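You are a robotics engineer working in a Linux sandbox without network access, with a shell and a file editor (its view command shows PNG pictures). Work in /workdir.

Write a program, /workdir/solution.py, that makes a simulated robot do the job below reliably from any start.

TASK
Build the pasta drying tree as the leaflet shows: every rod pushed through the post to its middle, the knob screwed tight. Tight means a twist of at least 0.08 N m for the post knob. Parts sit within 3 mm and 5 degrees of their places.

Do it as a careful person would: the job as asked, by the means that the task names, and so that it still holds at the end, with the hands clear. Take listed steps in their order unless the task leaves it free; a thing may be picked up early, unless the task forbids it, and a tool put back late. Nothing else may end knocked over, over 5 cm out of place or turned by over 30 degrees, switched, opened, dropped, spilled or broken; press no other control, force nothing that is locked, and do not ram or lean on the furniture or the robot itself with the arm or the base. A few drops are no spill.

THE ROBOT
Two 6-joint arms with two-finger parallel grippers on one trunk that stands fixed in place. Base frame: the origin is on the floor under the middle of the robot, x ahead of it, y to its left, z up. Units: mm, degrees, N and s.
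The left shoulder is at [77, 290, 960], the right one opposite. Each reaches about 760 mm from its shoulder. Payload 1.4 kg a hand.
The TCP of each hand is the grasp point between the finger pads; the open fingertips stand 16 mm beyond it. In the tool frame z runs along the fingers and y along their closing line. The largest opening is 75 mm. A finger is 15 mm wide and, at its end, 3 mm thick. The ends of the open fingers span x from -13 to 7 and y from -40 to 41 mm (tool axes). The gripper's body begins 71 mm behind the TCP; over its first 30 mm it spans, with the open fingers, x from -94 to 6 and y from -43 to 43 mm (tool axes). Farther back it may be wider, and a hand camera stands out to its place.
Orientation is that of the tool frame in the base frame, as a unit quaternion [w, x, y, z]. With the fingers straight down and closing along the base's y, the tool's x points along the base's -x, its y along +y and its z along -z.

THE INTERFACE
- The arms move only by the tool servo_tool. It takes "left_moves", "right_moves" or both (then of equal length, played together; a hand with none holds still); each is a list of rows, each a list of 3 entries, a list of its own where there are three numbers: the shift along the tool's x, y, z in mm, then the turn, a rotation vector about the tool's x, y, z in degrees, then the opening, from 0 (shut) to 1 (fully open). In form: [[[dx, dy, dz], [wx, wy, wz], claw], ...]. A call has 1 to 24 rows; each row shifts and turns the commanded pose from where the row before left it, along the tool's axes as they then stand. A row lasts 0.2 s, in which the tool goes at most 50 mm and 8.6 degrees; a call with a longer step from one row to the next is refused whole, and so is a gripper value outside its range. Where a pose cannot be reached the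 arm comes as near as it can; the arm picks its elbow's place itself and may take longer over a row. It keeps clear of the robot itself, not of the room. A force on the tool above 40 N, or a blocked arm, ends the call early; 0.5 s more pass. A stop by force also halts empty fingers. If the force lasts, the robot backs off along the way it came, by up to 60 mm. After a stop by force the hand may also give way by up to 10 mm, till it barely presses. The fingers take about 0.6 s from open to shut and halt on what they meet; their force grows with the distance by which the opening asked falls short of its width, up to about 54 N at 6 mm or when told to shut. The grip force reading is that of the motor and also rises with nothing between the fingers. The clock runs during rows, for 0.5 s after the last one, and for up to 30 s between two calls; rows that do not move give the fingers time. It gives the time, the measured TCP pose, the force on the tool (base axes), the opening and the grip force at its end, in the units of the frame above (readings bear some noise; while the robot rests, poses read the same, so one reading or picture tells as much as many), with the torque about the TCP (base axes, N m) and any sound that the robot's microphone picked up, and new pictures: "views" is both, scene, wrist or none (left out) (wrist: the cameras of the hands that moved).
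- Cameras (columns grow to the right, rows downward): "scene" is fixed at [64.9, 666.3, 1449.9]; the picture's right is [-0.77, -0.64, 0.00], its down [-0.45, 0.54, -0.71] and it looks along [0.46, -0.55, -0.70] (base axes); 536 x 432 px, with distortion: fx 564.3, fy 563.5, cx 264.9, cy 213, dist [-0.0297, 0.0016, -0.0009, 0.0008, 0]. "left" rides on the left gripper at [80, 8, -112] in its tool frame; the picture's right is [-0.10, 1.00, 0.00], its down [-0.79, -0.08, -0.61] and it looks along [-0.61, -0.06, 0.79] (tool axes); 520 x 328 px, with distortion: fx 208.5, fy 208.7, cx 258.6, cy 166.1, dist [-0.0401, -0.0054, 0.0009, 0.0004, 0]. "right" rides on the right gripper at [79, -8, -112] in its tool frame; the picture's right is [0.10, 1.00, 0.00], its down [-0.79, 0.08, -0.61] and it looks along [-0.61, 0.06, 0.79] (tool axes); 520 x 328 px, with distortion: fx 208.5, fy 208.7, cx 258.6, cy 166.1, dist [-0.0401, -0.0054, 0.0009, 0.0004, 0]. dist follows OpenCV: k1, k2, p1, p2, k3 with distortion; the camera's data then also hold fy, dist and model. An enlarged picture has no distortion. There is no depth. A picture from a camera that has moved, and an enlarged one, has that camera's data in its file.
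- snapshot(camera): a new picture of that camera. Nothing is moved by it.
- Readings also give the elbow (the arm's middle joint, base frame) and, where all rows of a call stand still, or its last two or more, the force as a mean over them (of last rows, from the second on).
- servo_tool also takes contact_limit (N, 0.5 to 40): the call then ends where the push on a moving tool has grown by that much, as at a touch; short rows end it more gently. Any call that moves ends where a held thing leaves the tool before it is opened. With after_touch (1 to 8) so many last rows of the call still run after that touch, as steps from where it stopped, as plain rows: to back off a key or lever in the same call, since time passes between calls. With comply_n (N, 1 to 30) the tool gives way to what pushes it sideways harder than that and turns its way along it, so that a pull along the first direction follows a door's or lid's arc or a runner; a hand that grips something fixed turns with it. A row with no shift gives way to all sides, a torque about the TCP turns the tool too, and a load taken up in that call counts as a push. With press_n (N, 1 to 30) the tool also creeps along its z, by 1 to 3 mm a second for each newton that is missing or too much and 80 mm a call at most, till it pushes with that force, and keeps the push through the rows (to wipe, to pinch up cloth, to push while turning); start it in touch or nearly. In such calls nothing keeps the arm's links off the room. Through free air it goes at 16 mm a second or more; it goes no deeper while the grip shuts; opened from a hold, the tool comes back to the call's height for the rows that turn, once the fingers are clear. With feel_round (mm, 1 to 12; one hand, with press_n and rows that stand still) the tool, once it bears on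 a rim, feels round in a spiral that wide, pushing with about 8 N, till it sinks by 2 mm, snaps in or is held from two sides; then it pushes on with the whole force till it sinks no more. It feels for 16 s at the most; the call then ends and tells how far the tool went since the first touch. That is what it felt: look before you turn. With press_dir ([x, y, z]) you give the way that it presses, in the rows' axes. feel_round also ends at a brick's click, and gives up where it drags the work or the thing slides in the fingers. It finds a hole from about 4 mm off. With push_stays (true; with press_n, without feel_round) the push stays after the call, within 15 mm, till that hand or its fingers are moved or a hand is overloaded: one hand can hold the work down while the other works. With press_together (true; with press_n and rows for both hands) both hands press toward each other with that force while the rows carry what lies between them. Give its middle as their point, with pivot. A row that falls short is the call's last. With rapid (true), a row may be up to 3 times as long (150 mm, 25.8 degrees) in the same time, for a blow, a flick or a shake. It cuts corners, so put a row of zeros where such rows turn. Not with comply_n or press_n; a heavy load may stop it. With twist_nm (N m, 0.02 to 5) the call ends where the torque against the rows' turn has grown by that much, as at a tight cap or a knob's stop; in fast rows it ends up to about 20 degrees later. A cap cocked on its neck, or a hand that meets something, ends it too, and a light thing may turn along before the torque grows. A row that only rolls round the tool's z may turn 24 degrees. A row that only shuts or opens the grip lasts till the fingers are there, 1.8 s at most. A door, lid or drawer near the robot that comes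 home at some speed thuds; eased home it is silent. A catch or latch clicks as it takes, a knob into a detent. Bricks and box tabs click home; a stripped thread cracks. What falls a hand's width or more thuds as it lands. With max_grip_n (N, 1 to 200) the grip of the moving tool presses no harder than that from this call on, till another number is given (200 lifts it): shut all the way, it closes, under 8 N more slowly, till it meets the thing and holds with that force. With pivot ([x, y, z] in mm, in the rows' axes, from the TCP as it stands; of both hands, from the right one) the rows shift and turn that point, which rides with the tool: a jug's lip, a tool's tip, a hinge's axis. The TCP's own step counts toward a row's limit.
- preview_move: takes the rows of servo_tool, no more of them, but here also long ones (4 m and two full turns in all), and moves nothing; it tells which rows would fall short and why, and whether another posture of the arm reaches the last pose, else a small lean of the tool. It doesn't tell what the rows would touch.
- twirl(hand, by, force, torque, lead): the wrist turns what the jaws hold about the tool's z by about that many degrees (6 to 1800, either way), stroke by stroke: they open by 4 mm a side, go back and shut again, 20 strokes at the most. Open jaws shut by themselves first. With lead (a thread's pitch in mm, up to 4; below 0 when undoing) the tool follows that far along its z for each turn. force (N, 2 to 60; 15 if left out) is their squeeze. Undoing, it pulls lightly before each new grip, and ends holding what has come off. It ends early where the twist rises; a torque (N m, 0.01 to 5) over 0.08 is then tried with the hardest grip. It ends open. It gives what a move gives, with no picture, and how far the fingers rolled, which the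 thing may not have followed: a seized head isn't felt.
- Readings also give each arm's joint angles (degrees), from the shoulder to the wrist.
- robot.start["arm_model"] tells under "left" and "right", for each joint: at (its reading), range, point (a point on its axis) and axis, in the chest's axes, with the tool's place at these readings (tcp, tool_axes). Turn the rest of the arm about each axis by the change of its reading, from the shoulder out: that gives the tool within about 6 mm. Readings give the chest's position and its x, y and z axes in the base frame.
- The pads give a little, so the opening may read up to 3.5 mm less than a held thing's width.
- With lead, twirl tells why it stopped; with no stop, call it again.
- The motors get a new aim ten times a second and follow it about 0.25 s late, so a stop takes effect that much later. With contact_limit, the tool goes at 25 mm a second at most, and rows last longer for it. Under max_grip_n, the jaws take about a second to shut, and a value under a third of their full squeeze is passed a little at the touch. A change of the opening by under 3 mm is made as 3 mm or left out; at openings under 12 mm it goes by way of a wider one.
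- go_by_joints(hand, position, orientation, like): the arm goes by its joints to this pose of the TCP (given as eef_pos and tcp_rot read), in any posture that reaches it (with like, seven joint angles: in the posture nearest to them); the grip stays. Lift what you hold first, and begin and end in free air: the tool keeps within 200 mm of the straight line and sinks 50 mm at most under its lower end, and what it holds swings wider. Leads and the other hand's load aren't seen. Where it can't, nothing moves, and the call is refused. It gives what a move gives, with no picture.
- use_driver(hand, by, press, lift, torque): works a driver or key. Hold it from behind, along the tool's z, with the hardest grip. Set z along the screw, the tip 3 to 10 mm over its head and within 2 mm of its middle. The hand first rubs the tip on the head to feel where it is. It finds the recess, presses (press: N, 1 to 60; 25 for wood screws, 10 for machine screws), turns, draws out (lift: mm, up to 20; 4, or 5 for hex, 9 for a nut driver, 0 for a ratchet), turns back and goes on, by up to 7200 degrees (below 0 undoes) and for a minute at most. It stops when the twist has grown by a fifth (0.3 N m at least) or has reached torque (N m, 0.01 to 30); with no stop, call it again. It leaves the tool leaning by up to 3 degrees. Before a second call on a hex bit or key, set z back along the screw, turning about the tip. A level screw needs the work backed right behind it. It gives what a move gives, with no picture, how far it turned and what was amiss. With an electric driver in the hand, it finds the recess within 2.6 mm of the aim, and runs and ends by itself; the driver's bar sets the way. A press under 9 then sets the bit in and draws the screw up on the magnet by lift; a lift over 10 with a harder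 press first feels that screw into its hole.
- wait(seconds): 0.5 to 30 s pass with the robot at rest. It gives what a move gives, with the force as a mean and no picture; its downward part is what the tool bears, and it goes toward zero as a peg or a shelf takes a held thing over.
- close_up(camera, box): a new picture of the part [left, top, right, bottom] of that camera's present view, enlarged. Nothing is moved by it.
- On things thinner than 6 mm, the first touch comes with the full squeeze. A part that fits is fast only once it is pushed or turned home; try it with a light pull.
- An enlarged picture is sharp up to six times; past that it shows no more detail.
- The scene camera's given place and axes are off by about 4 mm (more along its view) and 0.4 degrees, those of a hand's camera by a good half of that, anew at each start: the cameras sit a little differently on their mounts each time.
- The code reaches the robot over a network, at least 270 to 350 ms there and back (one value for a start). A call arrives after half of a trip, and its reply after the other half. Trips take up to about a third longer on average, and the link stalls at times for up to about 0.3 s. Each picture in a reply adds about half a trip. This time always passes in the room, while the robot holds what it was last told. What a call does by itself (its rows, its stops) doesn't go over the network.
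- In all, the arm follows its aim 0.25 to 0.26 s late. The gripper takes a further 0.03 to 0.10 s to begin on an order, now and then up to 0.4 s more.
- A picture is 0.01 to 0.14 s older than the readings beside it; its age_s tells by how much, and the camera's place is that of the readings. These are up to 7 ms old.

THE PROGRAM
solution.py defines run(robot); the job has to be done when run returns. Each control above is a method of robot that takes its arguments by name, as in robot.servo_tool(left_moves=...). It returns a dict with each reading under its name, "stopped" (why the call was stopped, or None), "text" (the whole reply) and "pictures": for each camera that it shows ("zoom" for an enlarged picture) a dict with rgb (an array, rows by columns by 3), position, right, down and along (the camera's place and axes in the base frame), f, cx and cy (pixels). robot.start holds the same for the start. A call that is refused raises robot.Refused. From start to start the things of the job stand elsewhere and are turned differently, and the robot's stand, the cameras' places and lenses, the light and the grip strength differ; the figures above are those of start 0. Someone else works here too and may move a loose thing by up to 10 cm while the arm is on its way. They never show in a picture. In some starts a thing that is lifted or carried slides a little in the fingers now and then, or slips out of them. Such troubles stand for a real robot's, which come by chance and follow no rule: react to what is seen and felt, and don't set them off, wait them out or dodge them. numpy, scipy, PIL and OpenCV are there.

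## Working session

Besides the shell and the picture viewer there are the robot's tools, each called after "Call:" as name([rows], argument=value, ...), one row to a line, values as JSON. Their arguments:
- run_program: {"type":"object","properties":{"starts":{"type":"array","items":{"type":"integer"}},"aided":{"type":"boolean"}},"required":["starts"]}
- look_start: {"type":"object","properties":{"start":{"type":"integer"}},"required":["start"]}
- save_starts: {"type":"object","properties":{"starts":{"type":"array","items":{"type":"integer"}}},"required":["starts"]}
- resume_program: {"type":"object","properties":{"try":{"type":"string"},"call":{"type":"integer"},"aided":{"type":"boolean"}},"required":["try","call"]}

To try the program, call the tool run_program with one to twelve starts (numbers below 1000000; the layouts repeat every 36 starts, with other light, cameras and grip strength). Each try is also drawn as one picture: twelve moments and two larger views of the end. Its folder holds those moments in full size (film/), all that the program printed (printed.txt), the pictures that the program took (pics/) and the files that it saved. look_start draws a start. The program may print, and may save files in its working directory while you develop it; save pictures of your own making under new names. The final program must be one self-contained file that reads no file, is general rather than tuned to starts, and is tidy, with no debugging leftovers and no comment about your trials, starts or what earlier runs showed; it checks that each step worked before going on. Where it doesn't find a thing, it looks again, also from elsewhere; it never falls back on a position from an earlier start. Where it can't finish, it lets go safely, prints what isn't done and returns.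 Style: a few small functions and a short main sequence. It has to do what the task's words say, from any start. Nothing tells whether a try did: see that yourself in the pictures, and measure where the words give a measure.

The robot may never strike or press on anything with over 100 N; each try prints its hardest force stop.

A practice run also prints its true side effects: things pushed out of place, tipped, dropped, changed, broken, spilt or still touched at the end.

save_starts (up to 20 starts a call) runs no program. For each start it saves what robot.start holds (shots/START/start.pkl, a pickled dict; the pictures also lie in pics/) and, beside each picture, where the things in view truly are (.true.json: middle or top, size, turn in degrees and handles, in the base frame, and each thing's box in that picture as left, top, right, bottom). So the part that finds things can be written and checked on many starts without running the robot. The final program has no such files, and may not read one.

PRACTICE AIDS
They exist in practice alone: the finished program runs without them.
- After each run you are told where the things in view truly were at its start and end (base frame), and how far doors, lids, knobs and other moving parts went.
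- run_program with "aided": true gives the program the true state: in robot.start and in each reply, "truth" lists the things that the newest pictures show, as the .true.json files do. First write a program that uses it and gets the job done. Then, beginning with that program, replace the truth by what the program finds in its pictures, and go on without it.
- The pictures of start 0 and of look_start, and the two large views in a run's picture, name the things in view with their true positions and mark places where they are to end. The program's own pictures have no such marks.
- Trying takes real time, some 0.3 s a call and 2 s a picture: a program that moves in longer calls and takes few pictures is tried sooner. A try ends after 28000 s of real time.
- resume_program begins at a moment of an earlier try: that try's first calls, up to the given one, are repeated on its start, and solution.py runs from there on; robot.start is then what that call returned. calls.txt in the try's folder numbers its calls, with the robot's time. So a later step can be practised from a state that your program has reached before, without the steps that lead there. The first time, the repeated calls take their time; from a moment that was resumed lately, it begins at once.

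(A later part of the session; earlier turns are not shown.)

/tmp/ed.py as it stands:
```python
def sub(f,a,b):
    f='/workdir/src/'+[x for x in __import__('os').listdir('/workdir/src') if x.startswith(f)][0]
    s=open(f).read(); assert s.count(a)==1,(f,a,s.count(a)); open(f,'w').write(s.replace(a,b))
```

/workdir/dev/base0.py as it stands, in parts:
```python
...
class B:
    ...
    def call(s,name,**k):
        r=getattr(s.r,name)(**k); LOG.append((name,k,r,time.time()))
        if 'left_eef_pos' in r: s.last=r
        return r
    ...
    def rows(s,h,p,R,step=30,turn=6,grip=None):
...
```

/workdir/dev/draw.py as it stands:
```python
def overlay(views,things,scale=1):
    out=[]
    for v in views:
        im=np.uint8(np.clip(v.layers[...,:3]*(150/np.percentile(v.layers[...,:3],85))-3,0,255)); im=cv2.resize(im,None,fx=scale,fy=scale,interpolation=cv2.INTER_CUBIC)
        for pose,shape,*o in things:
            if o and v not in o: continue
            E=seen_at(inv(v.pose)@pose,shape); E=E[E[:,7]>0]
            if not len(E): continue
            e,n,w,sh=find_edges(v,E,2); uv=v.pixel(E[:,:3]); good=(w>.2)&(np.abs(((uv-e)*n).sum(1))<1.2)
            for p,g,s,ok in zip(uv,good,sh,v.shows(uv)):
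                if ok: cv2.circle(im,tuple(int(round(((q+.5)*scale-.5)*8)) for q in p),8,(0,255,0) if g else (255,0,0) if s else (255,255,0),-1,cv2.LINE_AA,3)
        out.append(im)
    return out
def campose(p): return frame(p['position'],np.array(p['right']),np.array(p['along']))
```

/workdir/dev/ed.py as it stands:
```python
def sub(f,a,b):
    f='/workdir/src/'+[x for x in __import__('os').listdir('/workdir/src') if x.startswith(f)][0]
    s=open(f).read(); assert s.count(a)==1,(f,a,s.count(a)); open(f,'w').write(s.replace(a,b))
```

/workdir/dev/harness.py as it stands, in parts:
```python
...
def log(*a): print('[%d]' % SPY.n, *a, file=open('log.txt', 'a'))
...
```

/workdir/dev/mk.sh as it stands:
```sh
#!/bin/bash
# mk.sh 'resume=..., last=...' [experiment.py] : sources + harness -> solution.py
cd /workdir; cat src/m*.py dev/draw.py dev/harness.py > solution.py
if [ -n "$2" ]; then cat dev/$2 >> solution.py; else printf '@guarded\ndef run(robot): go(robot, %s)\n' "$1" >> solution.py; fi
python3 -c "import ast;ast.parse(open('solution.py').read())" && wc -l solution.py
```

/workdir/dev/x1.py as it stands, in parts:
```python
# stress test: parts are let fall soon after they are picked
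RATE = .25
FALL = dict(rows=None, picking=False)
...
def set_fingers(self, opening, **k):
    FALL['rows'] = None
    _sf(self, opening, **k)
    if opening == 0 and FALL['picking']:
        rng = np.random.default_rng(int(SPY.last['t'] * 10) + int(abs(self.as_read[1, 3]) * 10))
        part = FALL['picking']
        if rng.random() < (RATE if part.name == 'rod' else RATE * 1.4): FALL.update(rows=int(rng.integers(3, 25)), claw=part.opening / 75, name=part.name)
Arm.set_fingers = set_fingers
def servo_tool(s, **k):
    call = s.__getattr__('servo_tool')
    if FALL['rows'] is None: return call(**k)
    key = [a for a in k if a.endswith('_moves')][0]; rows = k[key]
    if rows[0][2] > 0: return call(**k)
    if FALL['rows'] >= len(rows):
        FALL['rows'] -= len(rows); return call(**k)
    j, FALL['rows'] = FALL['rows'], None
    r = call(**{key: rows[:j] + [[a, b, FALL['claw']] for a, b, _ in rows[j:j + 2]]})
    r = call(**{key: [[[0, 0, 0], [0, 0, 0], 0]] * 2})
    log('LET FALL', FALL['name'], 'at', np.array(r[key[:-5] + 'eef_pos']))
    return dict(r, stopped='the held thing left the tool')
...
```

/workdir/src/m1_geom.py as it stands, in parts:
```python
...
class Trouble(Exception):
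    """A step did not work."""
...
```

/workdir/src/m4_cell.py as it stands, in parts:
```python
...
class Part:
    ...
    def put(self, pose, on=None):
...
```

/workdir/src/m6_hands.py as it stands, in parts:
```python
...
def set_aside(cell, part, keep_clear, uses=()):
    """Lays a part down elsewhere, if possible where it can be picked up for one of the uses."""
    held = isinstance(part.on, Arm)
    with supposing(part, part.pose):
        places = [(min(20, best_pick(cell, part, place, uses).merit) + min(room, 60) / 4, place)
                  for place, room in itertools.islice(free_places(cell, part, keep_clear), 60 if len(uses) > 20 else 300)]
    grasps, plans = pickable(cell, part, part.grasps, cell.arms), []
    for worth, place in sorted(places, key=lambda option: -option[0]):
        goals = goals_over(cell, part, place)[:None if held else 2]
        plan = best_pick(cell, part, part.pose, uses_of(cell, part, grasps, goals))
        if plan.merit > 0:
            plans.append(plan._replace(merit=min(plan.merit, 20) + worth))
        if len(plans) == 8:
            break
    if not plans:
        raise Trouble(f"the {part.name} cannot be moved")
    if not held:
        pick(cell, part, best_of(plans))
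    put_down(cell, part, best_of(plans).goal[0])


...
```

```bash
cd /workdir; cat > /tmp/e.py <<'E'
exec(open('/workdir/dev/ed.py').read())
sub('m6','''    if not plans:
        raise Trouble(f"the {part.name} cannot be moved")
''','''    if not plans:
        if part.strayed and not part.on:
            part.put(None)      # to be looked for again
        raise Trouble(f"the {part.name} cannot be moved")
''')
E
python3 /tmp/e.py; cat dev/harness.py; (python3 dev/dry.py 2 > /tmp/d1.txt 2>&1 &); python3 dev/dry.py 15 2>&1 | tail -3 | cut -c1-300; sleep 10; tail -3 /tmp/d1.txt | cut -c1-300
```

```text
# ---------------------------------------------------------------- dev harness
import pickle, time, traceback, os
np.set_printoptions(precision=1, suppress=True, linewidth=220)
cv2.setNumThreads(1)
def log(*a): print('[%d]' % SPY.n, *a, file=open('log.txt', 'a'))
def where(): return ' '.join('%s:%d' % (f.name, f.lineno) for f in traceback.extract_tb(__import__('sys').exc_info()[2])[1:])
def record(*a): pickle.dump(a, open('rec.pkl', 'ab'))
class Spy:
    def __init__(s, robot, n=0):
        global SPY
        SPY = s; s.__dict__.update(r=robot, start=robot.start, first=robot.start, Refused=robot.Refused, n=n, last=robot.start, truth=[], pics=0, t0=time.time())
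        s.note(robot.start)
    def note(s, r):
        new = r.get('truth') or []
        if new:
            names = {t['name'] for t in new}
            s.truth = new + [t for t in s.truth if t['name'] not in names]
    def __getattr__(s, name):
        if name.startswith('__'): raise AttributeError(name)
        def f(**k):
            r = getattr(s.r, name)(**k); s.n += 1; s.note(r)
            for p in r.get('pictures', {}).values(): p['index'] = s.pics; s.pics += 1
            record('call', s.n, name, k, {a: b for a, b in r.items() if a != 'pictures'})
            if 'left_eef_pos' in r:
                s.last = r
                more = [l for l in r['text'].split('\n') if l.strip() and not l.startswith(('left_', 'right_', 'chest', 't:')) and 'joints allow' not in l]
                if more and name == 'servo_tool': log('   said', more)
            return r
        return f
NAMES = dict(post='drilled post', knob='post knob', rod='drying rod', **{'pair of feet': 'cross foot'})
def truth(part):
    T = [t for t in SPY.truth if t['name'] == NAMES.get(part.name, part.name)]
    if not T: return ''
    mid = apply(part.pose, [0, 0, dict(post=140, knob=19).get(part.name, 0)]) if part.known else np.zeros(3)
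    t = min(T, key=lambda t: norm((t['centre'] - mid) * ([.05, .05, 1] if isinstance(part.on, Part) else 1)))
    return 'true %s y%d t%d err %s' % (np.array(t['centre'], int), t['yaw'], t['tilt'], (mid - t['centre']).round(0))
def every(cell): return [cell.lower, cell.cross, cell.post, cell.knob] + cell.rods + [cell.feet]
def snap(cell):
    def ref(o): return None if o is None else o.name if isinstance(o, Arm) else every(cell).index(o)
    arms = [{k: v for k, v in a.__dict__.items() if k not in ('robot', 'lens', 'holds', 'partner')} for a in cell.arms]
    more = {k: v for k, v in cell.__dict__.items() if isinstance(v, (np.ndarray, int, float))}
    more['pushed_'] = cell.post.pushed; more['extra_'] = [(p.taken, p.strayed, p.misses) for p in every(cell)]; more['scene_'] = cell.scene.first.pose
    more['holds'] = [p.last_hold and (p.last_hold[0].name, p.last_hold[1]) for p in every(cell)]
    return arms, [(p.lies, ref(p.on), p.askew, p in cell.parts) for p in every(cell)], more
def unsnap(cell, state):
    arms, parts, more = state
    for a, d in zip(cell.arms, arms): a.__dict__.update(d); a.holds = None
    cell.parts = [p for p, s in zip(every(cell), parts) if s[3]]
    for p, (lies, on, p.askew, _) in zip(every(cell), parts):
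        p.lies, p.on = lies, None if on is None else getattr(cell, on) if isinstance(on, str) else every(cell)[on]
        if isinstance(on, str): p.on.holds = p
    for p, h in zip(every(cell), more.get('holds', [])): p.last_hold = h and (getattr(cell, h[0]), h[1])
    for p, e in zip(every(cell), more.get('extra_', [])): p.taken, p.strayed, p.misses = e
    cell.scene.first.pose = more.get('scene_', cell.scene.first.pose)
    cell.__dict__.update(more); cell.post.pushed = more.get('pushed_', False)
_look = Arm.look
def look(self, at=None):
    v = _look(self, at); v.index = SPY.pics - 1; return v
Arm.look = look
_observe = observe
def observe(cell, views, *parts, guesses=()):
    ix = every(cell).index
    record('observe', SPY.n, snap(cell), [(v.index, v.arm.name, v.pose, v.q_read, v.zoom) for v in views], [ix(p) for p in parts], [{ix(p): T for p, T in g.items()} for g in guesses], SPY.truth)
    out = _observe(cell, views, *parts, guesses=guesses)
    log('     ', ' | '.join(p.name[:5] + ' ' + truth(p) for p in parts if truth(p))) if SPY.truth else 0
    return out
def true_offset(rod, post):
    R = [t for t in SPY.truth if t['name'] == 'drying rod']; P = [t for t in SPY.truth if t['name'] == 'drilled post']
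    if not R or not P: return ''
    r = min(R, key=lambda t: norm((t['centre'] - rod.pose[:3, 3]) * [.05, .05, 1]))
    axis = P[0]['centre'] + post.pose[:3, 2] * (rod.lies[2, 3] - 140)
    return 'true %.1f' % ((r['centre'] - axis) @ rod.pose[:3, 2])
def noted(views, fit, start, scores):
    txt = []
    for thing, pose in fit.state.items():
        pivot = freedom(thing)[0]
        txt.append('%s %s' % (thing.name[:5], untwist(inv(pivot) @ pose @ inv(start[thing]) @ pivot)))
    log('  obs', ' '.join(txt), ' '.join('%d/%d' % fit.support(k) for k in range(len(fit.pairs))), scores[:16])
    show('obs', views, fit.things)
def show(name, views, things=(), scale=1, cols=3):
    ims = overlay(views, things, scale)
    h = max(i.shape[0] for i in ims); w = max(i.shape[1] for i in ims); cols = min(cols, len(ims))
    out = np.zeros((h * ((len(ims) + cols - 1) // cols), w * cols, 3), np.uint8)
    for k, im in enumerate(ims): out[k // cols * h:k // cols * h + im.shape[0], k % cols * w:k % cols * w + im.shape[1]] = im
    cv2.imwrite('o%04d_%s.jpg' % (SPY.n, name), out[:, :, ::-1], [1, 88])
def checkpoint(cell, name, **extra):
    pickle.dump((SPY.n, SPY.first, snap(cell), extra), open('ck_%s.pkl' % name, 'wb'))
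    log('=== checkpoint', name, 'call', SPY.n, 't', SPY.last['t'], 'real', int(time.time() - SPY.t0), 'cpu', int(time.process_time()))
def restore(robot, path):
    if ' ' in path:
        def miss(p):
            arms = pickle.load(open('/workdir/runs/' + p, 'rb'))[2][0]
            return sum(norm(a['as_read'][:3, 3] - robot.start[a['name'] + '_eef_pos']) for a in arms)
        path = min(path.split(), key=miss); print('resumed', path)
    n, first, state, extra = pickle.load(open('/workdir/runs/' + path, 'rb'))
    spy = Spy(robot, n); spy.__dict__.update(start=first, first=first); cell = Cell(spy); unsnap(cell, state)
    record('start', first)
    return cell, extra
def fresh(robot):
    record('start', robot.start)
    return Cell(Spy(robot))
def guarded(f):
    def run(robot):
        try: f(robot)
        except Exception: log('CRASH', traceback.format_exc())
    return run
def go(robot, resume=None, last=99):
    cell, x = restore(robot, resume) if resume else (fresh(robot), dict(step=0))
    for k, (name, step) in list(enumerate(STEPS))[x['step']:last + 1]:
        checkpoint(cell, str(k), step=k); log('=== STEP', k, name)
        if not attempt(cell, step):
            log('=== FAILED', name); print('FAILED', name); break
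    else:
        checkpoint(cell, str(k + 1), step=k + 1); log('=== DONE')
    withdraw(cell)
15 [529.  14.] [459.   0.  12.] 78 s -30 0 -36 -6 0 0 -24 54 | knob | l29 l32 r31 r32 l27 r31 l26 r27 l26 r32 r26 l18 | 249/18 238/1 181/5 224/21 190/5 200/14 196/8 235/4 204/4 203/11 286/1 265/4 197/0 270/4 287/1 280/2 269/3 |
```

```bash
cd /workdir; tail -2 /tmp/d1.txt | cut -c1-300; python3 - <<'E'
s=open('/workdir/dev/x1.py').read()
s=s.replace("""        if rng.random() < (RATE if part.name == 'rod' else RATE * 1.4): FALL.update(rows=int(rng.integers(3, 25)), claw=part.opening / 75, name=part.name)
""","""        if rng.random() < (RATE if part.name == 'rod' else RATE * 1.4): FALL.update(rows=int(rng.integers(3, 25)), claw=part.opening / 75, name=part.name, weak=0)
        elif rng.random() < .17 and part.name != 'knob': FALL.update(rows=int(rng.integers(12, 25)), name=part.name, grip=part.grip, weak=dict(rod=rng.uniform(1, 2), post=rng.uniform(10, 20)).get(part.name, rng.uniform(3, 8)))
""")
s=s.replace("""    r = call(**{key: rows[:j] + [[a""","""    if FALL['weak']:
        if j: call(**{key: rows[:j]})
        call(**{key: [[[0, 0, 0], [0, 0, 0], 0]] * 4}, max_grip_n=float(FALL['weak']))
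        r = call(**{key: rows[j:]}, max_grip_n=FALL['grip'])
        log('LET SWING', FALL['name'], round(FALL['weak'], 1), r['stopped'])
        return r
    r = call(**{key: rows[:j] + [[a""")
s=s.replace("RATE = .25","RATE = .17")
open('/workdir/dev/x1.py','w').write(s)
E
bash dev/mk.sh '' x1.py; rm -rf old/src_042; cp -r src old/src_042
```

```text
2 [434.  11.] [400.   0.  72.] 88 s 36 -48 0 12 36 0 -18 0 | knob | r29 l29 l27 r22 r30 r17 l29 r25 l30 r32 l21 l22 | 227/21 219/2 202/10 194/6 246/13 166/1 206/6 209/3 180/1 161/11 286/1 291/0 156/5 292/1 255/2 278/1 269/3 |
2496 solution.py
```

Call:
run_program(starts=[73,74,75,78,80,81,84,85,88,90], aided=true)

```text
start 73: the program ran to its end; ended at 2369 s after 1242 calls; force stops 0; side effects: pasta knob on the floor; picture: runs/042_start73/film.png
truly, at the start (base frame, mm): lower foot middle [264.0, 90.0, 764.0], turned -134.0 degrees; cross foot middle [307.0, 219.0, 764.0], turned -1.0 degrees; drilled post middle [472.0, 16.0, 774.0], turned -138.0 degrees; drying rod middle [340.0, 368.0, 765.0], turned -1.0 degrees; drying rod middle [339.0, 328.0, 765.0], turned -1.0 degrees; drying rod middle [338.0, 288.0, 765.0], turned -1.0 degrees; drying rod middle [330.0, -181.0, 765.0], turned -1.0 degrees; drying rod middle [330.0, -221.0, 765.0], turned -1.0 degrees; drying rod middle [329.0, -261.0, 765.0], turned -1.0 degrees; drying rod middle [328.0, -301.0, 765.0], turned -1.0 degrees; drying rod middle [328.0, -341.0, 765.0], turned -1.0 degrees; post knob middle [304.0, -117.0, 771.0], turned -118.0 degrees; dowel board middle [334.0, 14.0, 757.0], turned -91.0 degrees; drying tree leaflet middle [687.0, 146.0, 873.0], turned -91.0 degrees
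truly, at the end (base frame, mm): lower foot middle [325.0, -11.0, 764.0], turned 71.0 degrees; cross foot middle [341.0, 114.0, 774.0], turned 2.0 degrees; drilled post middle [472.0, 16.0, 774.0], turned -138.0 degrees; drying rod middle [340.0, 368.0, 765.0], turned -1.0 degrees; drying rod middle [339.0, 328.0, 765.0], turned -1.0 degrees; drying rod middle [338.0, 288.0, 765.0], turned -1.0 degrees; drying rod middle [330.0, -181.0, 765.0], turned -1.0 degrees; drying rod middle [330.0, -221.0, 765.0], turned -1.0 degrees; drying rod middle [329.0, -261.0, 765.0], turned -1.0 degrees; drying rod middle [328.0, -301.0, 765.0], turned -1.0 degrees; drying rod middle [328.0, -341.0, 765.0], turned -1.0 degrees; dowel board middle [334.0, 13.0, 757.0], turned -91.0 degrees
the left arm was stopped: the held thing left the tool
the cross foot was not found
the cross foot was not found
the cross foot was not found
the cross foot was not found
the cross foot was not found
the cross foot was not found
the cross foot was not found
FAILED mount the cross foot

start 74: the program ran to its end; ended at 2594 s after 1611 calls; force stops 0; side effects: none; picture: runs/042_start74/film.png
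truly, at the start (base frame, mm): lower foot middle [357.0, 51.0, 764.0], turned -123.0 degrees; cross foot middle [362.0, 211.0, 764.0], turned 175.0 degrees; drilled post middle [572.0, 18.0, 774.0], turned -136.0 degrees; drying rod middle [431.0, 366.0, 765.0], turned 1.0 degrees; drying rod middle [431.0, 326.0, 765.0], turned 1.0 degrees; drying rod middle [432.0, 286.0, 765.0], turned 1.0 degrees; drying rod middle [437.0, -184.0, 765.0], turned 1.0 degrees; drying rod middle [437.0, -224.0, 765.0], turned 1.0 degrees; drying rod middle [437.0, -264.0, 765.0], turned 1.0 degrees; drying rod middle [438.0, -304.0, 765.0], turned 1.0 degrees; drying rod middle [438.0, -344.0, 765.0], turned 1.0 degrees; post knob middle [451.0, -106.0, 771.0], turned -86.0 degrees; dowel board middle [434.0, 11.0, 757.0], turned -89.0 degrees
truly, at the end (base frame, mm): lower foot middle [403.0, 7.0, 764.0], turned -63.0 degrees; cross foot middle [403.0, 7.0, 764.0], turned -153.0 degrees; drilled post middle [403.0, 7.0, 916.0], turned 116.0 degrees; drying rod middle [403.0, 7.0, 1005.0], turned 48.0 degrees; drying rod middle [403.0, 7.0, 965.0], turned 70.0 degrees; drying rod middle [404.0, 6.0, 905.0], turned -65.0 degrees; drying rod middle [404.0, 7.0, 925.0], turned 25.0 degrees; drying rod middle [404.0, 6.0, 945.0], turned -19.0 degrees; drying rod middle [404.0, 7.0, 1025.0], turned 4.0 degrees; drying rod middle [403.0, 7.0, 985.0], turned -42.0 degrees; drying rod middle [403.0, 7.0, 1045.0], turned -87.0 degrees; post knob middle [403.0, 7.0, 1085.0], turned -26.0 degrees; dowel board middle [435.0, 11.0, 757.0], turned -89.0 degrees
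the left arm was stopped: the held thing left the tool
the right arm was stopped: the held thing left the tool
the right arm was stopped: the held thing left the tool

start 75: the program ran to its end; ended at 3116 s after 2091 calls; force stops 0; side effects: none; picture: runs/042_start75/film.png
truly, at the start (base frame, mm): lower foot middle [467.0, 57.0, 764.0], turned 47.0 degrees; cross foot middle [491.0, 278.0, 764.0], turned 0.0 degrees; drilled post middle [659.0, 78.0, 774.0], turned -137.0 degrees; drying rod middle [522.0, 428.0, 765.0], turned 0.0 degrees; drying rod middle [522.0, 388.0, 765.0], turned 0.0 degrees; drying rod middle [521.0, 348.0, 765.0], turned 0.0 degrees; drying rod middle [521.0, -122.0, 765.0], turned 0.0 degrees; drying rod middle [521.0, -162.0, 765.0], turned 0.0 degrees; drying rod middle [521.0, -202.0, 765.0], turned 0.0 degrees; drying rod middle [521.0, -242.0, 765.0], turned 0.0 degrees; drying rod middle [520.0, -282.0, 765.0], turned 0.0 degrees; post knob middle [550.0, -81.0, 771.0], turned 53.0 degrees; dowel board middle [521.0, 73.0, 757.0], turned -90.0 degrees
truly, at the end (base frame, mm): lower foot middle [455.0, 54.0, 764.0], turned 82.0 degrees; cross foot middle [455.0, 55.0, 764.0], turned -7.0 degrees; drilled post middle [455.0, 54.0, 916.0], turned -99.0 degrees; drying rod middle [454.0, 54.0, 1005.0], turned 13.0 degrees; drying rod middle [455.0, 54.0, 965.0], turned -145.0 degrees; drying rod middle [455.0, 55.0, 925.0], turned -10.0 degrees; drying rod middle [456.0, 55.0, 905.0], turned 81.0 degrees; drying rod middle [455.0, 55.0, 945.0], turned -54.0 degrees; drying rod middle [456.0, 56.0, 985.0], turned -76.0 degrees; drying rod middle [454.0, 55.0, 1025.0], turned -32.0 degrees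; drying rod middle [457.0, 56.0, 1045.0], turned -121.0 degrees; post knob middle [455.0, 54.0, 1085.0], turned -58.0 degrees; dowel board middle [521.0, 73.0, 757.0], turned -90.0 degrees
the lower foot is not where it was
the left arm was stopped: the held thing left the tool
the right arm was stopped: the held thing left the tool
the knob does not get tight

start 78: the program ran to its end; ended at 2769 s after 1696 calls; force stops 0; side effects: none; picture: runs/042_start78/film.png
truly, at the start (base frame, mm): lower foot middle [339.0, 22.0, 764.0], turned -26.0 degrees; cross foot middle [358.0, 216.0, 764.0], turned 0.0 degrees; drilled post middle [527.0, 16.0, 774.0], turned -137.0 degrees; drying rod middle [388.0, 366.0, 765.0], turned 0.0 degrees; drying rod middle [388.0, 326.0, 765.0], turned 0.0 degrees; drying rod middle [388.0, 286.0, 765.0], turned 0.0 degrees; drying rod middle [390.0, -184.0, 765.0], turned 0.0 degrees; drying rod middle [390.0, -224.0, 765.0], turned 0.0 degrees; drying rod middle [390.0, -264.0, 765.0], turned 0.0 degrees; drying rod middle [390.0, -304.0, 765.0], turned 0.0 degrees; drying rod middle [390.0, -344.0, 765.0], turned 0.0 degrees; post knob middle [444.0, -119.0, 771.0], turned -154.0 degrees; dowel board middle [389.0, 11.0, 757.0], turned -90.0 degrees
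truly, at the end (base frame, mm): lower foot middle [387.0, 9.0, 764.0], turned 123.0 degrees; cross foot middle [387.0, 9.0, 764.0], turned 34.0 degrees; drilled post middle [387.0, 9.0, 916.0], turned -58.0 degrees; drying rod middle [387.0, 8.0, 965.0], turned 77.0 degrees; drying rod middle [387.0, 9.0, 925.0], turned 32.0 degrees; drying rod middle [387.0, 9.0, 1005.0], turned 55.0 degrees; drying rod middle [387.0, 10.0, 905.0], turned -57.0 degrees; drying rod middle [387.0, 9.0, 945.0], turned -13.0 degrees; drying rod middle [388.0, 8.0, 985.0], turned -35.0 degrees; drying rod middle [387.0, 9.0, 1045.0], turned -80.0 degrees; drying rod middle [387.0, 9.0, 1025.0], turned 10.0 degrees; post knob middle [387.0, 9.0, 1085.0], turned 103.0 degrees; dowel board middle [389.0, 11.0, 757.0], turned -90.0 degrees
the right arm was stopped: the held thing left the tool
the right arm was stopped: the held thing left the tool

start 80: the program ran to its end; ended at 1262 s after 649 calls; force stops 0; side effects: pasta post is still touched; picture: runs/042_start80/film.png
truly, at the start (base frame, mm): lower foot middle [442.0, 53.0, 764.0], turned 167.0 degrees; cross foot middle [479.0, 181.0, 764.0], turned -180.0 degrees; drilled post middle [624.0, -18.0, 774.0], turned -137.0 degrees; drying rod middle [488.0, 332.0, 765.0], turned 0.0 degrees; drying rod middle [488.0, 292.0, 765.0], turned 0.0 degrees; drying rod middle [487.0, 252.0, 765.0], turned 0.0 degrees; drying rod middle [485.0, -218.0, 765.0], turned 0.0 degrees; drying rod middle [485.0, -258.0, 765.0], turned 0.0 degrees; drying rod middle [485.0, -298.0, 765.0], turned 0.0 degrees; drying rod middle [484.0, -338.0, 765.0], turned 0.0 degrees; drying rod middle [484.0, -378.0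, 765.0], turned 0.0 degrees; post knob middle [526.0, -68.0, 771.0], turned -68.0 degrees; dowel board middle [486.0, -23.0, 757.0], turned -90.0 degrees
truly, at the end (base frame, mm): lower foot middle [405.0, -27.0, 764.0], turned -155.0 degrees; cross foot middle [403.0, -28.0, 769.0], turned 115.0 degrees; drilled post middle [402.0, -23.0, 957.0], turned 22.0 degrees; drying rod middle [488.0, 332.0, 765.0], turned 0.0 degrees; drying rod middle [488.0, 292.0, 765.0], turned 0.0 degrees; drying rod middle [493.0, 253.0, 765.0], turned 0.0 degrees; drying rod middle [485.0, -218.0, 765.0], turned 0.0 degrees; drying rod middle [485.0, -258.0, 765.0], turned 0.0 degrees; drying rod middle [485.0, -298.0, 765.0], turned 0.0 degrees; drying rod middle [485.0, -338.0, 765.0], turned 0.0 degrees; drying rod middle [484.0, -378.0, 765.0], turned 0.0 degrees; post knob middle [541.0, -142.0, 771.0], turned -82.0 degrees; dowel board middle [486.0, -23.0, 757.0], turned -90.0 degrees; drying tree leaflet middle [800.0, 89.0, 873.0], turned -88.0 degrees
the right arm was stopped: the held thing left the tool
the post does not go in
the pair of feet is not where it was
the pair of feet was not found
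the post is not in the hand
the right arm was stopped: the held thing left the tool
the left arm was stopped: the held thing left the tool
the pair of feet is not where it was
FAILED stand the post

start 81: the program ran to its end; ended at 3545 s after 2197 calls; force stops 0; side effects: none; picture: runs/042_start81/film.png
truly, at the start (base frame, mm): lower foot middle [426.0, -57.0, 764.0], turned -69.0 degrees; cross foot middle [400.0, 125.0, 764.0], turned 164.0 degrees; drilled post middle [568.0, -12.0, 774.0], turned -138.0 degrees; drying rod middle [438.0, 341.0, 765.0], turned -1.0 degrees; drying rod middle [437.0, 301.0, 765.0], turned -1.0 degrees; drying rod middle [436.0, 261.0, 765.0], turned -1.0 degrees; drying rod middle [425.0, -209.0, 765.0], turned -1.0 degrees; drying rod middle [425.0, -249.0, 765.0], turned -1.0 degrees; drying rod middle [424.0, -289.0, 765.0], turned -1.0 degrees; drying rod middle [423.0, -329.0, 765.0], turned -1.0 degrees; drying rod middle [422.0, -369.0, 765.0], turned -1.0 degrees; post knob middle [315.0, -118.0, 771.0], turned -18.0 degrees; dowel board middle [430.0, -14.0, 757.0], turned -91.0 degrees
truly, at the end (base frame, mm): lower foot middle [391.0, 5.0, 764.0], turned -83.0 degrees; cross foot middle [391.0, 6.0, 764.0], turned -172.0 degrees; drilled post middle [391.0, 5.0, 916.0], turned -84.0 degrees; drying rod middle [392.0, 6.0, 1005.0], turned 28.0 degrees; drying rod middle [391.0, 5.0, 925.0], turned 5.0 degrees; drying rod middle [392.0, 6.0, 965.0], turned 50.0 degrees; drying rod middle [391.0, 6.0, 905.0], turned -85.0 degrees; drying rod middle [390.0, 6.0, 945.0], turned -40.0 degrees; drying rod middle [390.0, 5.0, 1025.0], turned -16.0 degrees; drying rod middle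 [391.0, 6.0, 985.0], turned 118.0 degrees; drying rod middle [391.0, 6.0, 1045.0], turned -107.0 degrees; post knob middle [391.0, 5.0, 1085.0], turned 143.0 degrees; dowel board middle [430.0, -14.0, 757.0], turned -91.0 degrees
the right arm was stopped: the held thing left the tool
the rod is not where it was
the rod does not go into its hole
the right arm was stopped: the held thing left the tool
the right arm was stopped: the held thing left the tool
the right arm was stopped: the held thing left the tool
the right arm was stopped: the held thing left the tool

start 84: the program ran to its end; ended at 3768 s after 2191 calls; force stops 0; side effects: pasta knob on the floor; picture: runs/042_start84/film.png
truly, at the start (base frame, mm): lower foot middle [366.0, 8.0, 764.0], turned -37.0 degrees; cross foot middle [352.0, 193.0, 764.0], turned -1.0 degrees; drilled post middle [518.0, -9.0, 774.0], turned -138.0 degrees; drying rod middle [383.0, 343.0, 765.0], turned -1.0 degrees; drying rod middle [383.0, 303.0, 765.0], turned -1.0 degrees; drying rod middle [383.0, 263.0, 765.0], turned -1.0 degrees; drying rod middle [378.0, -207.0, 765.0], turned -1.0 degrees; drying rod middle [378.0, -247.0, 765.0], turned -1.0 degrees; drying rod middle [377.0, -287.0, 765.0], turned -1.0 degrees; drying rod middle [377.0, -327.0, 765.0], turned -1.0 degrees; drying rod middle [377.0, -367.0, 765.0], turned -1.0 degrees; post knob middle [396.0, -136.0, 771.0], turned -8.0 degrees; dowel board middle [380.0, -12.0, 757.0], turned -91.0 degrees; drying tree leaflet middle [706.0, 177.0, 873.0], turned -96.0 degrees
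truly, at the end (base frame, mm): lower foot middle [373.0, -13.0, 764.0], turned -34.0 degrees; cross foot middle [373.0, -14.0, 764.0], turned 56.0 degrees; drilled post middle [373.0, -13.0, 916.0], turned -34.0 degrees; drying rod middle [373.0, -13.0, 1005.0], turned 79.0 degrees; drying rod middle [372.0, -14.0, 965.0], turned 101.0 degrees; drying rod middle [372.0, -14.0, 925.0], turned 56.0 degrees; drying rod middle [372.0, -13.0, 905.0], turned -34.0 degrees; drying rod middle [372.0, -13.0, 945.0], turned 11.0 degrees; drying rod middle [373.0, -13.0, 985.0], turned 168.0 degrees; drying rod middle [373.0, -13.0, 1025.0], turned 34.0 degrees; drying rod middle [373.0, -13.0, 1045.0], turned -56.0 degrees; dowel board middle [380.0, -12.0, 757.0], turned -91.0 degrees
the right arm was stopped: the held thing left the tool
the right arm was stopped: the held thing left the tool
the left arm was stopped: the held thing left the tool
the rod does not go into its hole
the right arm was stopped: the held thing left the tool
the right arm was stopped: the held thing left the tool
the right arm was stopped: the held thing left the tool
the knob was not found
the knob was not found
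the knob was not found
the knob was not found
the knob cannot be moved
the knob was not found
the knob was not found
FAILED screw the knob on

start 85: the program ran to its end; ended at 1110 s after 647 calls; force stops 0; side effects: none; picture: runs/042_start85/film.png
truly, at the start (base frame, mm): lower foot middle [363.0, 0.0, 764.0], turned -97.0 degrees; cross foot middle [445.0, 174.0, 764.0], turned 170.0 degrees; drilled post middle [612.0, -9.0, 774.0], turned -137.0 degrees; drying rod middle [475.0, 342.0, 765.0], turned 0.0 degrees; drying rod middle [475.0, 302.0, 765.0], turned 0.0 degrees; drying rod middle [474.0, 262.0, 765.0], turned 0.0 degrees; drying rod middle [473.0, -208.0, 765.0], turned 0.0 degrees; drying rod middle [473.0, -248.0, 765.0], turned 0.0 degrees; drying rod middle [473.0, -288.0, 765.0], turned 0.0 degrees; drying rod middle [473.0, -328.0, 765.0], turned 0.0 degrees; drying rod middle [472.0, -368.0, 765.0], turned 0.0 degrees; post knob middle [545.0, -46.0, 771.0], turned 30.0 degrees; dowel board middle [474.0, -13.0, 757.0], turned -90.0 degrees
truly, at the end (base frame, mm): lower foot middle [404.0, 0.0, 764.0], turned -120.0 degrees; cross foot middle [486.0, 158.0, 764.0], turned 173.0 degrees; drilled post middle [612.0, -9.0, 774.0], turned -135.0 degrees; drying rod middle [475.0, 342.0, 765.0], turned 0.0 degrees; drying rod middle [475.0, 302.0, 765.0], turned 0.0 degrees; drying rod middle [474.0, 262.0, 765.0], turned 0.0 degrees; drying rod middle [473.0, -208.0, 765.0], turned 0.0 degrees; drying rod middle [473.0, -248.0, 765.0], turned 0.0 degrees; drying rod middle [473.0, -288.0, 765.0], turned 0.0 degrees; drying rod middle [473.0, -328.0, 765.0], turned 0.0 degrees; drying rod middle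 [472.0, -368.0, 765.0], turned 0.0 degrees; post knob middle [525.0, -144.0, 771.0], turned 70.0 degrees; dowel board middle [474.0, -13.0, 757.0], turned -90.0 degrees; drying tree leaflet middle [771.0, 127.0, 873.0], turned -91.0 degrees
the left arm was stopped: stopped in row 7 (left hand): the held thing left the tool; the commanded pose is now the measured one
the left arm was stopped: the held thing left the tool
the lower foot is not where it was
the left arm was stopped: stopped in row 7 (left hand): the held thing left the tool; the commanded pose is now the measured one
the cross foot was not found
the left arm was stopped: the held thing left the tool
the left arm was stopped: the held thing left the tool
the left arm was stopped: the held thing left the tool
FAILED mount the cross foot

start 88: the program ran to its end; ended at 2995 s after 1923 calls; force stops 0; side effects: none; picture: runs/042_start88/film.png
truly, at the start (base frame, mm): lower foot middle [361.0, -51.0, 764.0], turned -95.0 degrees; cross foot middle [293.0, 124.0, 764.0], turned 1.0 degrees; drilled post middle [464.0, -73.0, 774.0], turned -136.0 degrees; drying rod middle [320.0, 274.0, 765.0], turned 1.0 degrees; drying rod middle [321.0, 234.0, 765.0], turned 1.0 degrees; drying rod middle [322.0, 194.0, 765.0], turned 1.0 degrees; drying rod middle [330.0, -276.0, 765.0], turned 1.0 degrees; drying rod middle [331.0, -316.0, 765.0], turned 1.0 degrees; drying rod middle [331.0, -356.0, 765.0], turned 1.0 degrees; drying rod middle [332.0, -396.0, 765.0], turned 1.0 degrees; drying rod middle [333.0, -436.0, 765.0], turned 1.0 degrees; post knob middle [179.0, -132.0, 771.0], turned 119.0 degrees; dowel board middle [326.0, -81.0, 757.0], turned -89.0 degrees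; drying tree leaflet middle [658.0, 85.0, 873.0], turned -82.0 degrees
truly, at the end (base frame, mm): lower foot middle [312.0, 8.0, 764.0], turned 149.0 degrees; cross foot middle [312.0, 8.0, 764.0], turned 60.0 degrees; drilled post middle [312.0, 8.0, 916.0], turned 148.0 degrees; drying rod middle [313.0, 7.0, 985.0], turned -11.0 degrees; drying rod middle [313.0, 8.0, 945.0], turned 13.0 degrees; drying rod middle [311.0, 8.0, 905.0], turned -32.0 degrees; drying rod middle [312.0, 8.0, 925.0], turned -122.0 degrees; drying rod middle [312.0, 9.0, 965.0], turned -78.0 degrees; drying rod middle [311.0, 8.0, 1005.0], turned -99.0 degrees; drying rod middle [313.0, 8.0, 1025.0], turned -144.0 degrees; drying rod middle [312.0, 7.0, 1045.0], turned -54.0 degrees; post knob middle [312.0, 8.0, 1085.0], turned 12.0 degrees; dowel board middle [326.0, -81.0, 757.0], turned -89.0 degrees
the right arm was stopped: the held thing left the tool
the right arm was stopped: the held thing left the tool
the right arm was stopped: the held thing left the tool
the right arm was stopped: the held thing left the tool
the right arm was stopped: the held thing left the tool

start 90: the program ran to its end; ended at 2525 s after 1614 calls; force stops 0; side effects: none; picture: runs/042_start90/film.png
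truly, at the start (base frame, mm): lower foot middle [391.0, -27.0, 764.0], turned 62.0 degrees; cross foot middle [444.0, 210.0, 764.0], turned 1.0 degrees; drilled post middle [616.0, 14.0, 774.0], turned -136.0 degrees; drying rod middle [470.0, 361.0, 765.0], turned 1.0 degrees; drying rod middle [471.0, 321.0, 765.0], turned 1.0 degrees; drying rod middle [472.0, 281.0, 765.0], turned 1.0 degrees; drying rod middle [483.0, -189.0, 765.0], turned 1.0 degrees; drying rod middle [484.0, -229.0, 765.0], turned 1.0 degrees; drying rod middle [485.0, -269.0, 765.0], turned 1.0 degrees; drying rod middle [486.0, -309.0, 765.0], turned 1.0 degrees; drying rod middle [486.0, -349.0, 765.0], turned 1.0 degrees; post knob middle [558.0, -88.0, 771.0], turned 101.0 degrees; dowel board middle [478.0, 6.0, 757.0], turned -89.0 degrees
truly, at the end (base frame, mm): lower foot middle [400.0, 3.0, 764.0], turned 119.0 degrees; cross foot middle [400.0, 3.0, 764.0], turned 30.0 degrees; drilled post middle [400.0, 3.0, 916.0], turned -61.0 degrees; drying rod middle [401.0, 4.0, 1005.0], turned 50.0 degrees; drying rod middle [400.0, 3.0, 965.0], turned -107.0 degrees; drying rod middle [401.0, 4.0, 925.0], turned 27.0 degrees; drying rod middle [400.0, 4.0, 905.0], turned -61.0 degrees; drying rod middle [400.0, 3.0, 945.0], turned -17.0 degrees; drying rod middle [400.0, 3.0, 985.0], turned 141.0 degrees; drying rod middle [400.0, 3.0, 1025.0], turned 5.0 degrees; drying rod middle [400.0, 3.0, 1045.0], turned -83.0 degrees; post knob middle [400.0, 3.0, 1085.0], turned 69.0 degrees
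the right arm was stopped: the held thing left the tool
```

```bash
cd /workdir; for s in 73 80 85 84 75; do echo "== $s"; grep -E "LET FALL|LET SWING|TROUBLE|found|swing back" runs/042_start$s/log.txt | cut -c1-190 | sed 's/ stopped in row.*measured one//' | head -28; done; grep -h -E "LET SWING|swing back" runs/042*/log.txt | cut -c1-60 | tr '\n' ';'
```

```text
== 73
[81] found cross foot [309.2 219.7 764.1   0.4   0.1  -0.9] False true [307 219 764] y-1 t0 err [2. 1. 0.]
[81] found knob [ 305.5 -115.4  751.6   -0.1    0.3    0.5] False true [ 304 -117  771] y-118 t0 err [2. 2. 0.]
[81] found lower foot [266.   91.1 763.5  -0.6   0.1  45.7] False true [264  90 764] y-134 t0 err [2. 1. 0.]
[136] LET FALL cross foot at [373.2  89.1 848.4]
[137] TROUBLE the left arm was stopped: the held thing left the tool mount_cross_foot:1782 slot_in:1719 travel:969 sweep:778 play:711 halt:721
[311] TROUBLE the cross foot was not found recover:2291 find:1204
[488] TROUBLE the cross foot was not found recover:2291 find:1204
[638] TROUBLE the cross foot was not found recover:2291 find:1204
[795] TROUBLE the cross foot was not found recover:2291 find:1204
[950] TROUBLE the cross foot was not found recover:2291 find:1204
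[1092] TROUBLE the cross foot was not found recover:2291 find:1204
[1239] TROUBLE the cross foot was not found recover:2291 find:1204
== 80
[81] found knob [527.6 -69.5 751.6  -0.4  -1.   -2. ] False true [526 -68 771] y-68 t0 err [ 2. -1.  0.]
[81] found lower foot [444.4  52.5 764.2   0.5  -0.1 -13.2] False true [442  53 764] y167 t0 err [ 2. -0.  0.]
[81] found cross foot [481.7 180.1 763.7  -0.3  -0.2  -0.1] False true [479 181 764] y-180 t0 err [ 3. -1.  0.]
[185] LET FALL post at [629.9  54.3 844.2]
[186] TROUBLE the right arm was stopped: the held thing left the tool stand_post:1787 slot_in:1717 fetch:1633 pick:2463 pick:1505 glide:753 play:711 halt:721
[210] found post [630.5 123.2 772.8  75.4 -58.9  59.2] False true [625 -18 774] y-180 t90 err [ 6.  1. -4.]
[287] TROUBLE the post does not go in stand_post:1787 slot_in:1725 seat:1700
[290] swing back post 21 -99
[322] TROUBLE the pair of feet is not where it was stand_post:1787 slot_in:1723 see:1669 observe:2405 observe:1343
[474] TROUBLE the pair of feet was not found recover:2291 find:1204
[517] found pair of feet [407.8 -26.6 764.1  -0.    0.3 -65.1] False true [403 -28 769] y115 t15 err [ 5.  1. -5.]
[525] TROUBLE the post is not in the hand stand_post:1787 slot_in:1723 see:1667 check_grip:1481
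[547] found post [582.7  -7.2 767.9 -63.7 -64.1 -22.1] False true [507 110 770] y-149 t90 err [3. 3. 0.]
[568] LET FALL post at [564.2 -19.4 826.6]
[569] TROUBLE the right arm was stopped: the held thing left the tool stand_post:1787 slot_in:1717 fetch:1636 make_way:1578 set_aside:1559 put_down:1513 glide:753 play:711 halt:721
[590] found post [544.6 -89.9 769.7 -89.4 -21.2 -36.8] False true [565  48 770] y170 t90 err [ 4. -0.  0.]
[603] LET FALL post at [551.2 -30.2 883. ]
[604] TROUBLE the left arm was stopped: the held thing left the tool stand_post:1787 slot_in:1719 travel:969 sweep:778 play:711 halt:721
[621] found post [547.7 -87.5 768.  -89.7 -16.5 -34.2] False true [570  47 770] y168 t90 err [5. 3. 0.]
[646] TROUBLE the pair of feet is not where it was stand_post:1787 slot_in:1723 see:1669 observe:2405 observe:1343
== 85
[81] found knob [546.2 -46.5 752.3  -0.6  -1.   -0.7] False true [545 -46 771] y30 t0 err [ 1. -0.  0.]
[81] found cross foot [445.9 172.6 763.8  -0.1  -0.3  -9.8] False true [445 174 764] y170 t0 err [ 1. -1.  0.]
[81] found lower foot [363.1  -0.4 763.9  -1.   -1.   82.5] False true [363   0 764] y-97 t0 err [ 0. -0.  0.]
[134] TROUBLE the left arm was stopped: mount_cross_foot:1782 slot_in:1719 travel:969 s
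[157] found cross foot [489.1 110.6 764.6   1.4  -1.3 -39.7] False true [487 110 764] y140 t0 err [2. 1. 0.]
[191] LET FALL cross foot at [469.4  85.1 836.2]
[192] TROUBLE the left arm was stopped: the held thing left the tool mount_cross_foot:1782 slot_in:1719 travel:969 sweep:778 play:711 halt:721
[215] found cross foot [429.4 158.6 761.5  -0.3   0.4 -10.1] False true [429 160 764] y170 t0 err [ 0. -1.  0.]
[236] TROUBLE the lower foot is not where it was mount_cross_foot:1782 slot_in:1723 see:1669 observe:2405 observe:1343
[259] found lower foot [394.  -58.4 764.7  -0.2  -0.6  58.9] False true [393 -59 764] y-121 t0 err [1. 1. 0.]
[307] TROUBLE the left arm was stopped: mount_cross_foot:1782 slot_in:1719 travel:969 s
[493] TROUBLE the cross foot was not found recover:2291 find:1204
[539] found cross foot [431.1  61.8 782.7   1.9  -8.  -11.4] True true [427  62 784] y167 t10 err [ 4. -0. -1.]
[551] LET FALL cross foot at [466.8  44.7 857. ]
[552] TROUBLE the left arm was stopped: the held thing left the tool mount_cross_foot:1781 lay_lower_foot:1771 set_aside:1558 pick:2463 pick:1505 glide:753 play:711 halt:721
[573] found cross foot [429.3  62.5 784.2  -0.2  -8.3 -12.8] True true [424  64 784] y166 t10 err [ 5. -2.  0.]
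[606] LET FALL cross foot at [494.7 150.  834.9]
[607] TROUBLE the left arm was stopped: the held thing left the tool mount_cross_foot:1782 slot_in:1719 travel:969 sweep:778 play:711 halt:721
[630] found cross foot [439.  180.9 763.3   0.5  -0.2   2.6] False true [439 180 764] y-178 t0 err [0. 1. 0.]
[643] LET FALL cross foot at [530.5 140.2 899.3]
[644] TROUBLE the left arm was stopped: the held thing left the tool mount_cross_foot:1782 slot_in:1719 travel:969 sweep:778 play:711 halt:721
== 84
[81] found knob [ 396.6 -137.9  752.2   -0.7    0.2   -0.2] False true [ 396 -136  771] y-8 t0 err [ 1. -2.  0.]
[81] found lower foot [366.4   6.5 764.2  -0.4  -0.  -36.5] False true [366   8 764] y-37 t0 err [ 0. -1.  0.]
[81] found cross foot [351.8 191.6 764.   -0.5   0.1  -0.5] False true [352 193 764] y-1 t0 err [-0. -1.  0.]
[92] LET FALL knob at [ 397.3 -133.   814.3]
[93] TROUBLE the right arm was stopped: the held thing left the tool lay_lower_foot:1769 set_aside:1558 pick:2463 pick:1505 glide:753 play:711 halt:721
[114] found knob [ 398.5 -135.   748.5   -0.     0.6   -0.1] False true [ 397 -136  771] y-8 t0 err [1. 1. 0.]
[153] LET SWING lower foot 6.1 None
[551] LET SWING rod 2.0 None
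[715] LET FALL rod at [ 363.5 -205.6  901.1]
[716] TROUBLE the right arm was stopped: the held thing left the tool fit_rod:2031 thread_rod:1925 travel:969 sweep:778 play:711 halt:721
[737] found rod [ 426.9 -252.3  755.    13.6   89.2  -13.6] False true [ 426 -249  757] y-17 t158 err [ 1. -3.  1.]
[866] LET FALL rod at [428.8 171.1 980.2]
[867] TROUBLE the left arm was stopped: the held thing left the tool fit_rod:2031 thread_rod:1925 travel:969 sweep:778 play:711 halt:721
[888] found rod [505.8 134.6 752.5 -39.6  83.1  39.9] True true [535 174 757] y51 t135 err [-29. -39.  -5.]
[961] TROUBLE the rod does not go into its hole fit_rod:2031 thread_rod:1942
[1107] LET FALL rod at [ 296.2 -325.4  825.8]
[1108] TROUBLE the right arm was stopped: the held thing left the tool fit_rod:2031 thread_rod:1921 fetch:1633 pick:2463 pick:1505 glide:753 play:711 halt:721
[1127] found rod [ 375.8 -329.9  769.6    0.7   89.3   -0.7] True true [ 376 -327  765] y-1 t0 err [-0. -3.  5.]
[1248] LET FALL rod at [ 388.4 -192.5 1082.4]
[1249] TROUBLE the right arm was stopped: the held thing left the tool fit_rod:2031 thread_rod:1925 travel:969 sweep:778 play:711 halt:721
[1271] found rod [ 414.1 -239.5  764.3   34.4   81.2  -36.7] True true [ 414 -236  765] y-46 t48 err [ 0. -3. -1.]
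[1433] LET FALL knob at [ 258.8 -174.2  931. ]
[1434] TROUBLE the right arm was stopped: the held thing left the tool run_knob_down:2211 set_knob:2139 travel:969 sweep:778 play:711 halt:721
[1559] TROUBLE the knob was not found recover:2291 find:1204
[1672] TROUBLE the knob was not found recover:2291 find:1204
[1802] TROUBLE the knob was not found recover:2291 find:1204
[1913] TROUBLE the knob was not found recover:2291 find:1204
[1958] found knob [446.6 -79.3 751.8   0.6   1.    0.1] False true [ -51 -399   16] y159 t76 err [498. 320. 755.]
== 75
[77] found knob [552.2 -78.  751.2   0.6  -1.3  -0.8] False true [550 -81 771] y53 t0 err [2. 3. 0.]
[77] found lower foot [466.9  58.7 763.4  -0.7  -0.3  47.3] False true [467  57 764] y47 t0 err [-0.  2.  0.]
[77] found cross foot [488.9 279.8 763.7   1.    0.    0.2] False true [491 278 764] y0 t0 err [-2.  2.  0.]
[81] TROUBLE the lower foot is not where it was lay_lower_foot:1776 fetch:1633 pick:2463 pick:1495 observe:2405 observe:1343
[103] found lower foot [527.4   3.4 765.2  -0.8  -0.7  47.7] False true [527   3 764] y47 t0 err [0. 0. 0.]
[261] LET SWING rod 1.4 None
[351] LET FALL rod at [528.6 159.8 930.9]
[352] TROUBLE the left arm was stopped: the held thing left the tool fit_rod:2031 thread_rod:1925 travel:969 sweep:778 play:711 halt:721
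[375] found rod [586.4 164.  755.8 -27.7  86.4  27.9] False true [584 160 757] y35 t180 err [2. 4. 1.]
[392] LET SWING rod 1.3 None
[907] LET SWING rod 1.4 None
[1156] LET FALL knob at [551.7 -75.  828. ]
[1157] TROUBLE the right arm was stopped: the held thing left the tool run_knob_down:2211 set_knob:2135 fetch:1633 pick:2463 pick:1505 glide:753 play:711 halt:721
[1176] found knob [552.2 -80.2 752.1   0.    1.8  -0.3] False true [550 -82 771] y53 t0 err [2. 2. 0.]
[2002] TROUBLE the knob does not get tight tighten_knob:2234
[120] LET SWING lower foot 6.1 None;[478] LET SWING rod 1.9 None;[1078] LET SWING rod 1.1 None;[261] LET SWING rod 1.4 None;[392] LET SWING rod 1.3 None;[907] LET SWING rod 1.4 None;[445] LET SWING rod 2.0 None;[728] LET SWING rod 1.1 None;[290] swing back post 21 -99;[120] LET SWING lower foot 5.7 None;[246] LET SWING rod 1.6 None;[153] LET SWING lower foot 6.1 None;[551] LET SWING rod 2.0 None;[113] LET SWING cross foot 4.7 None;
```

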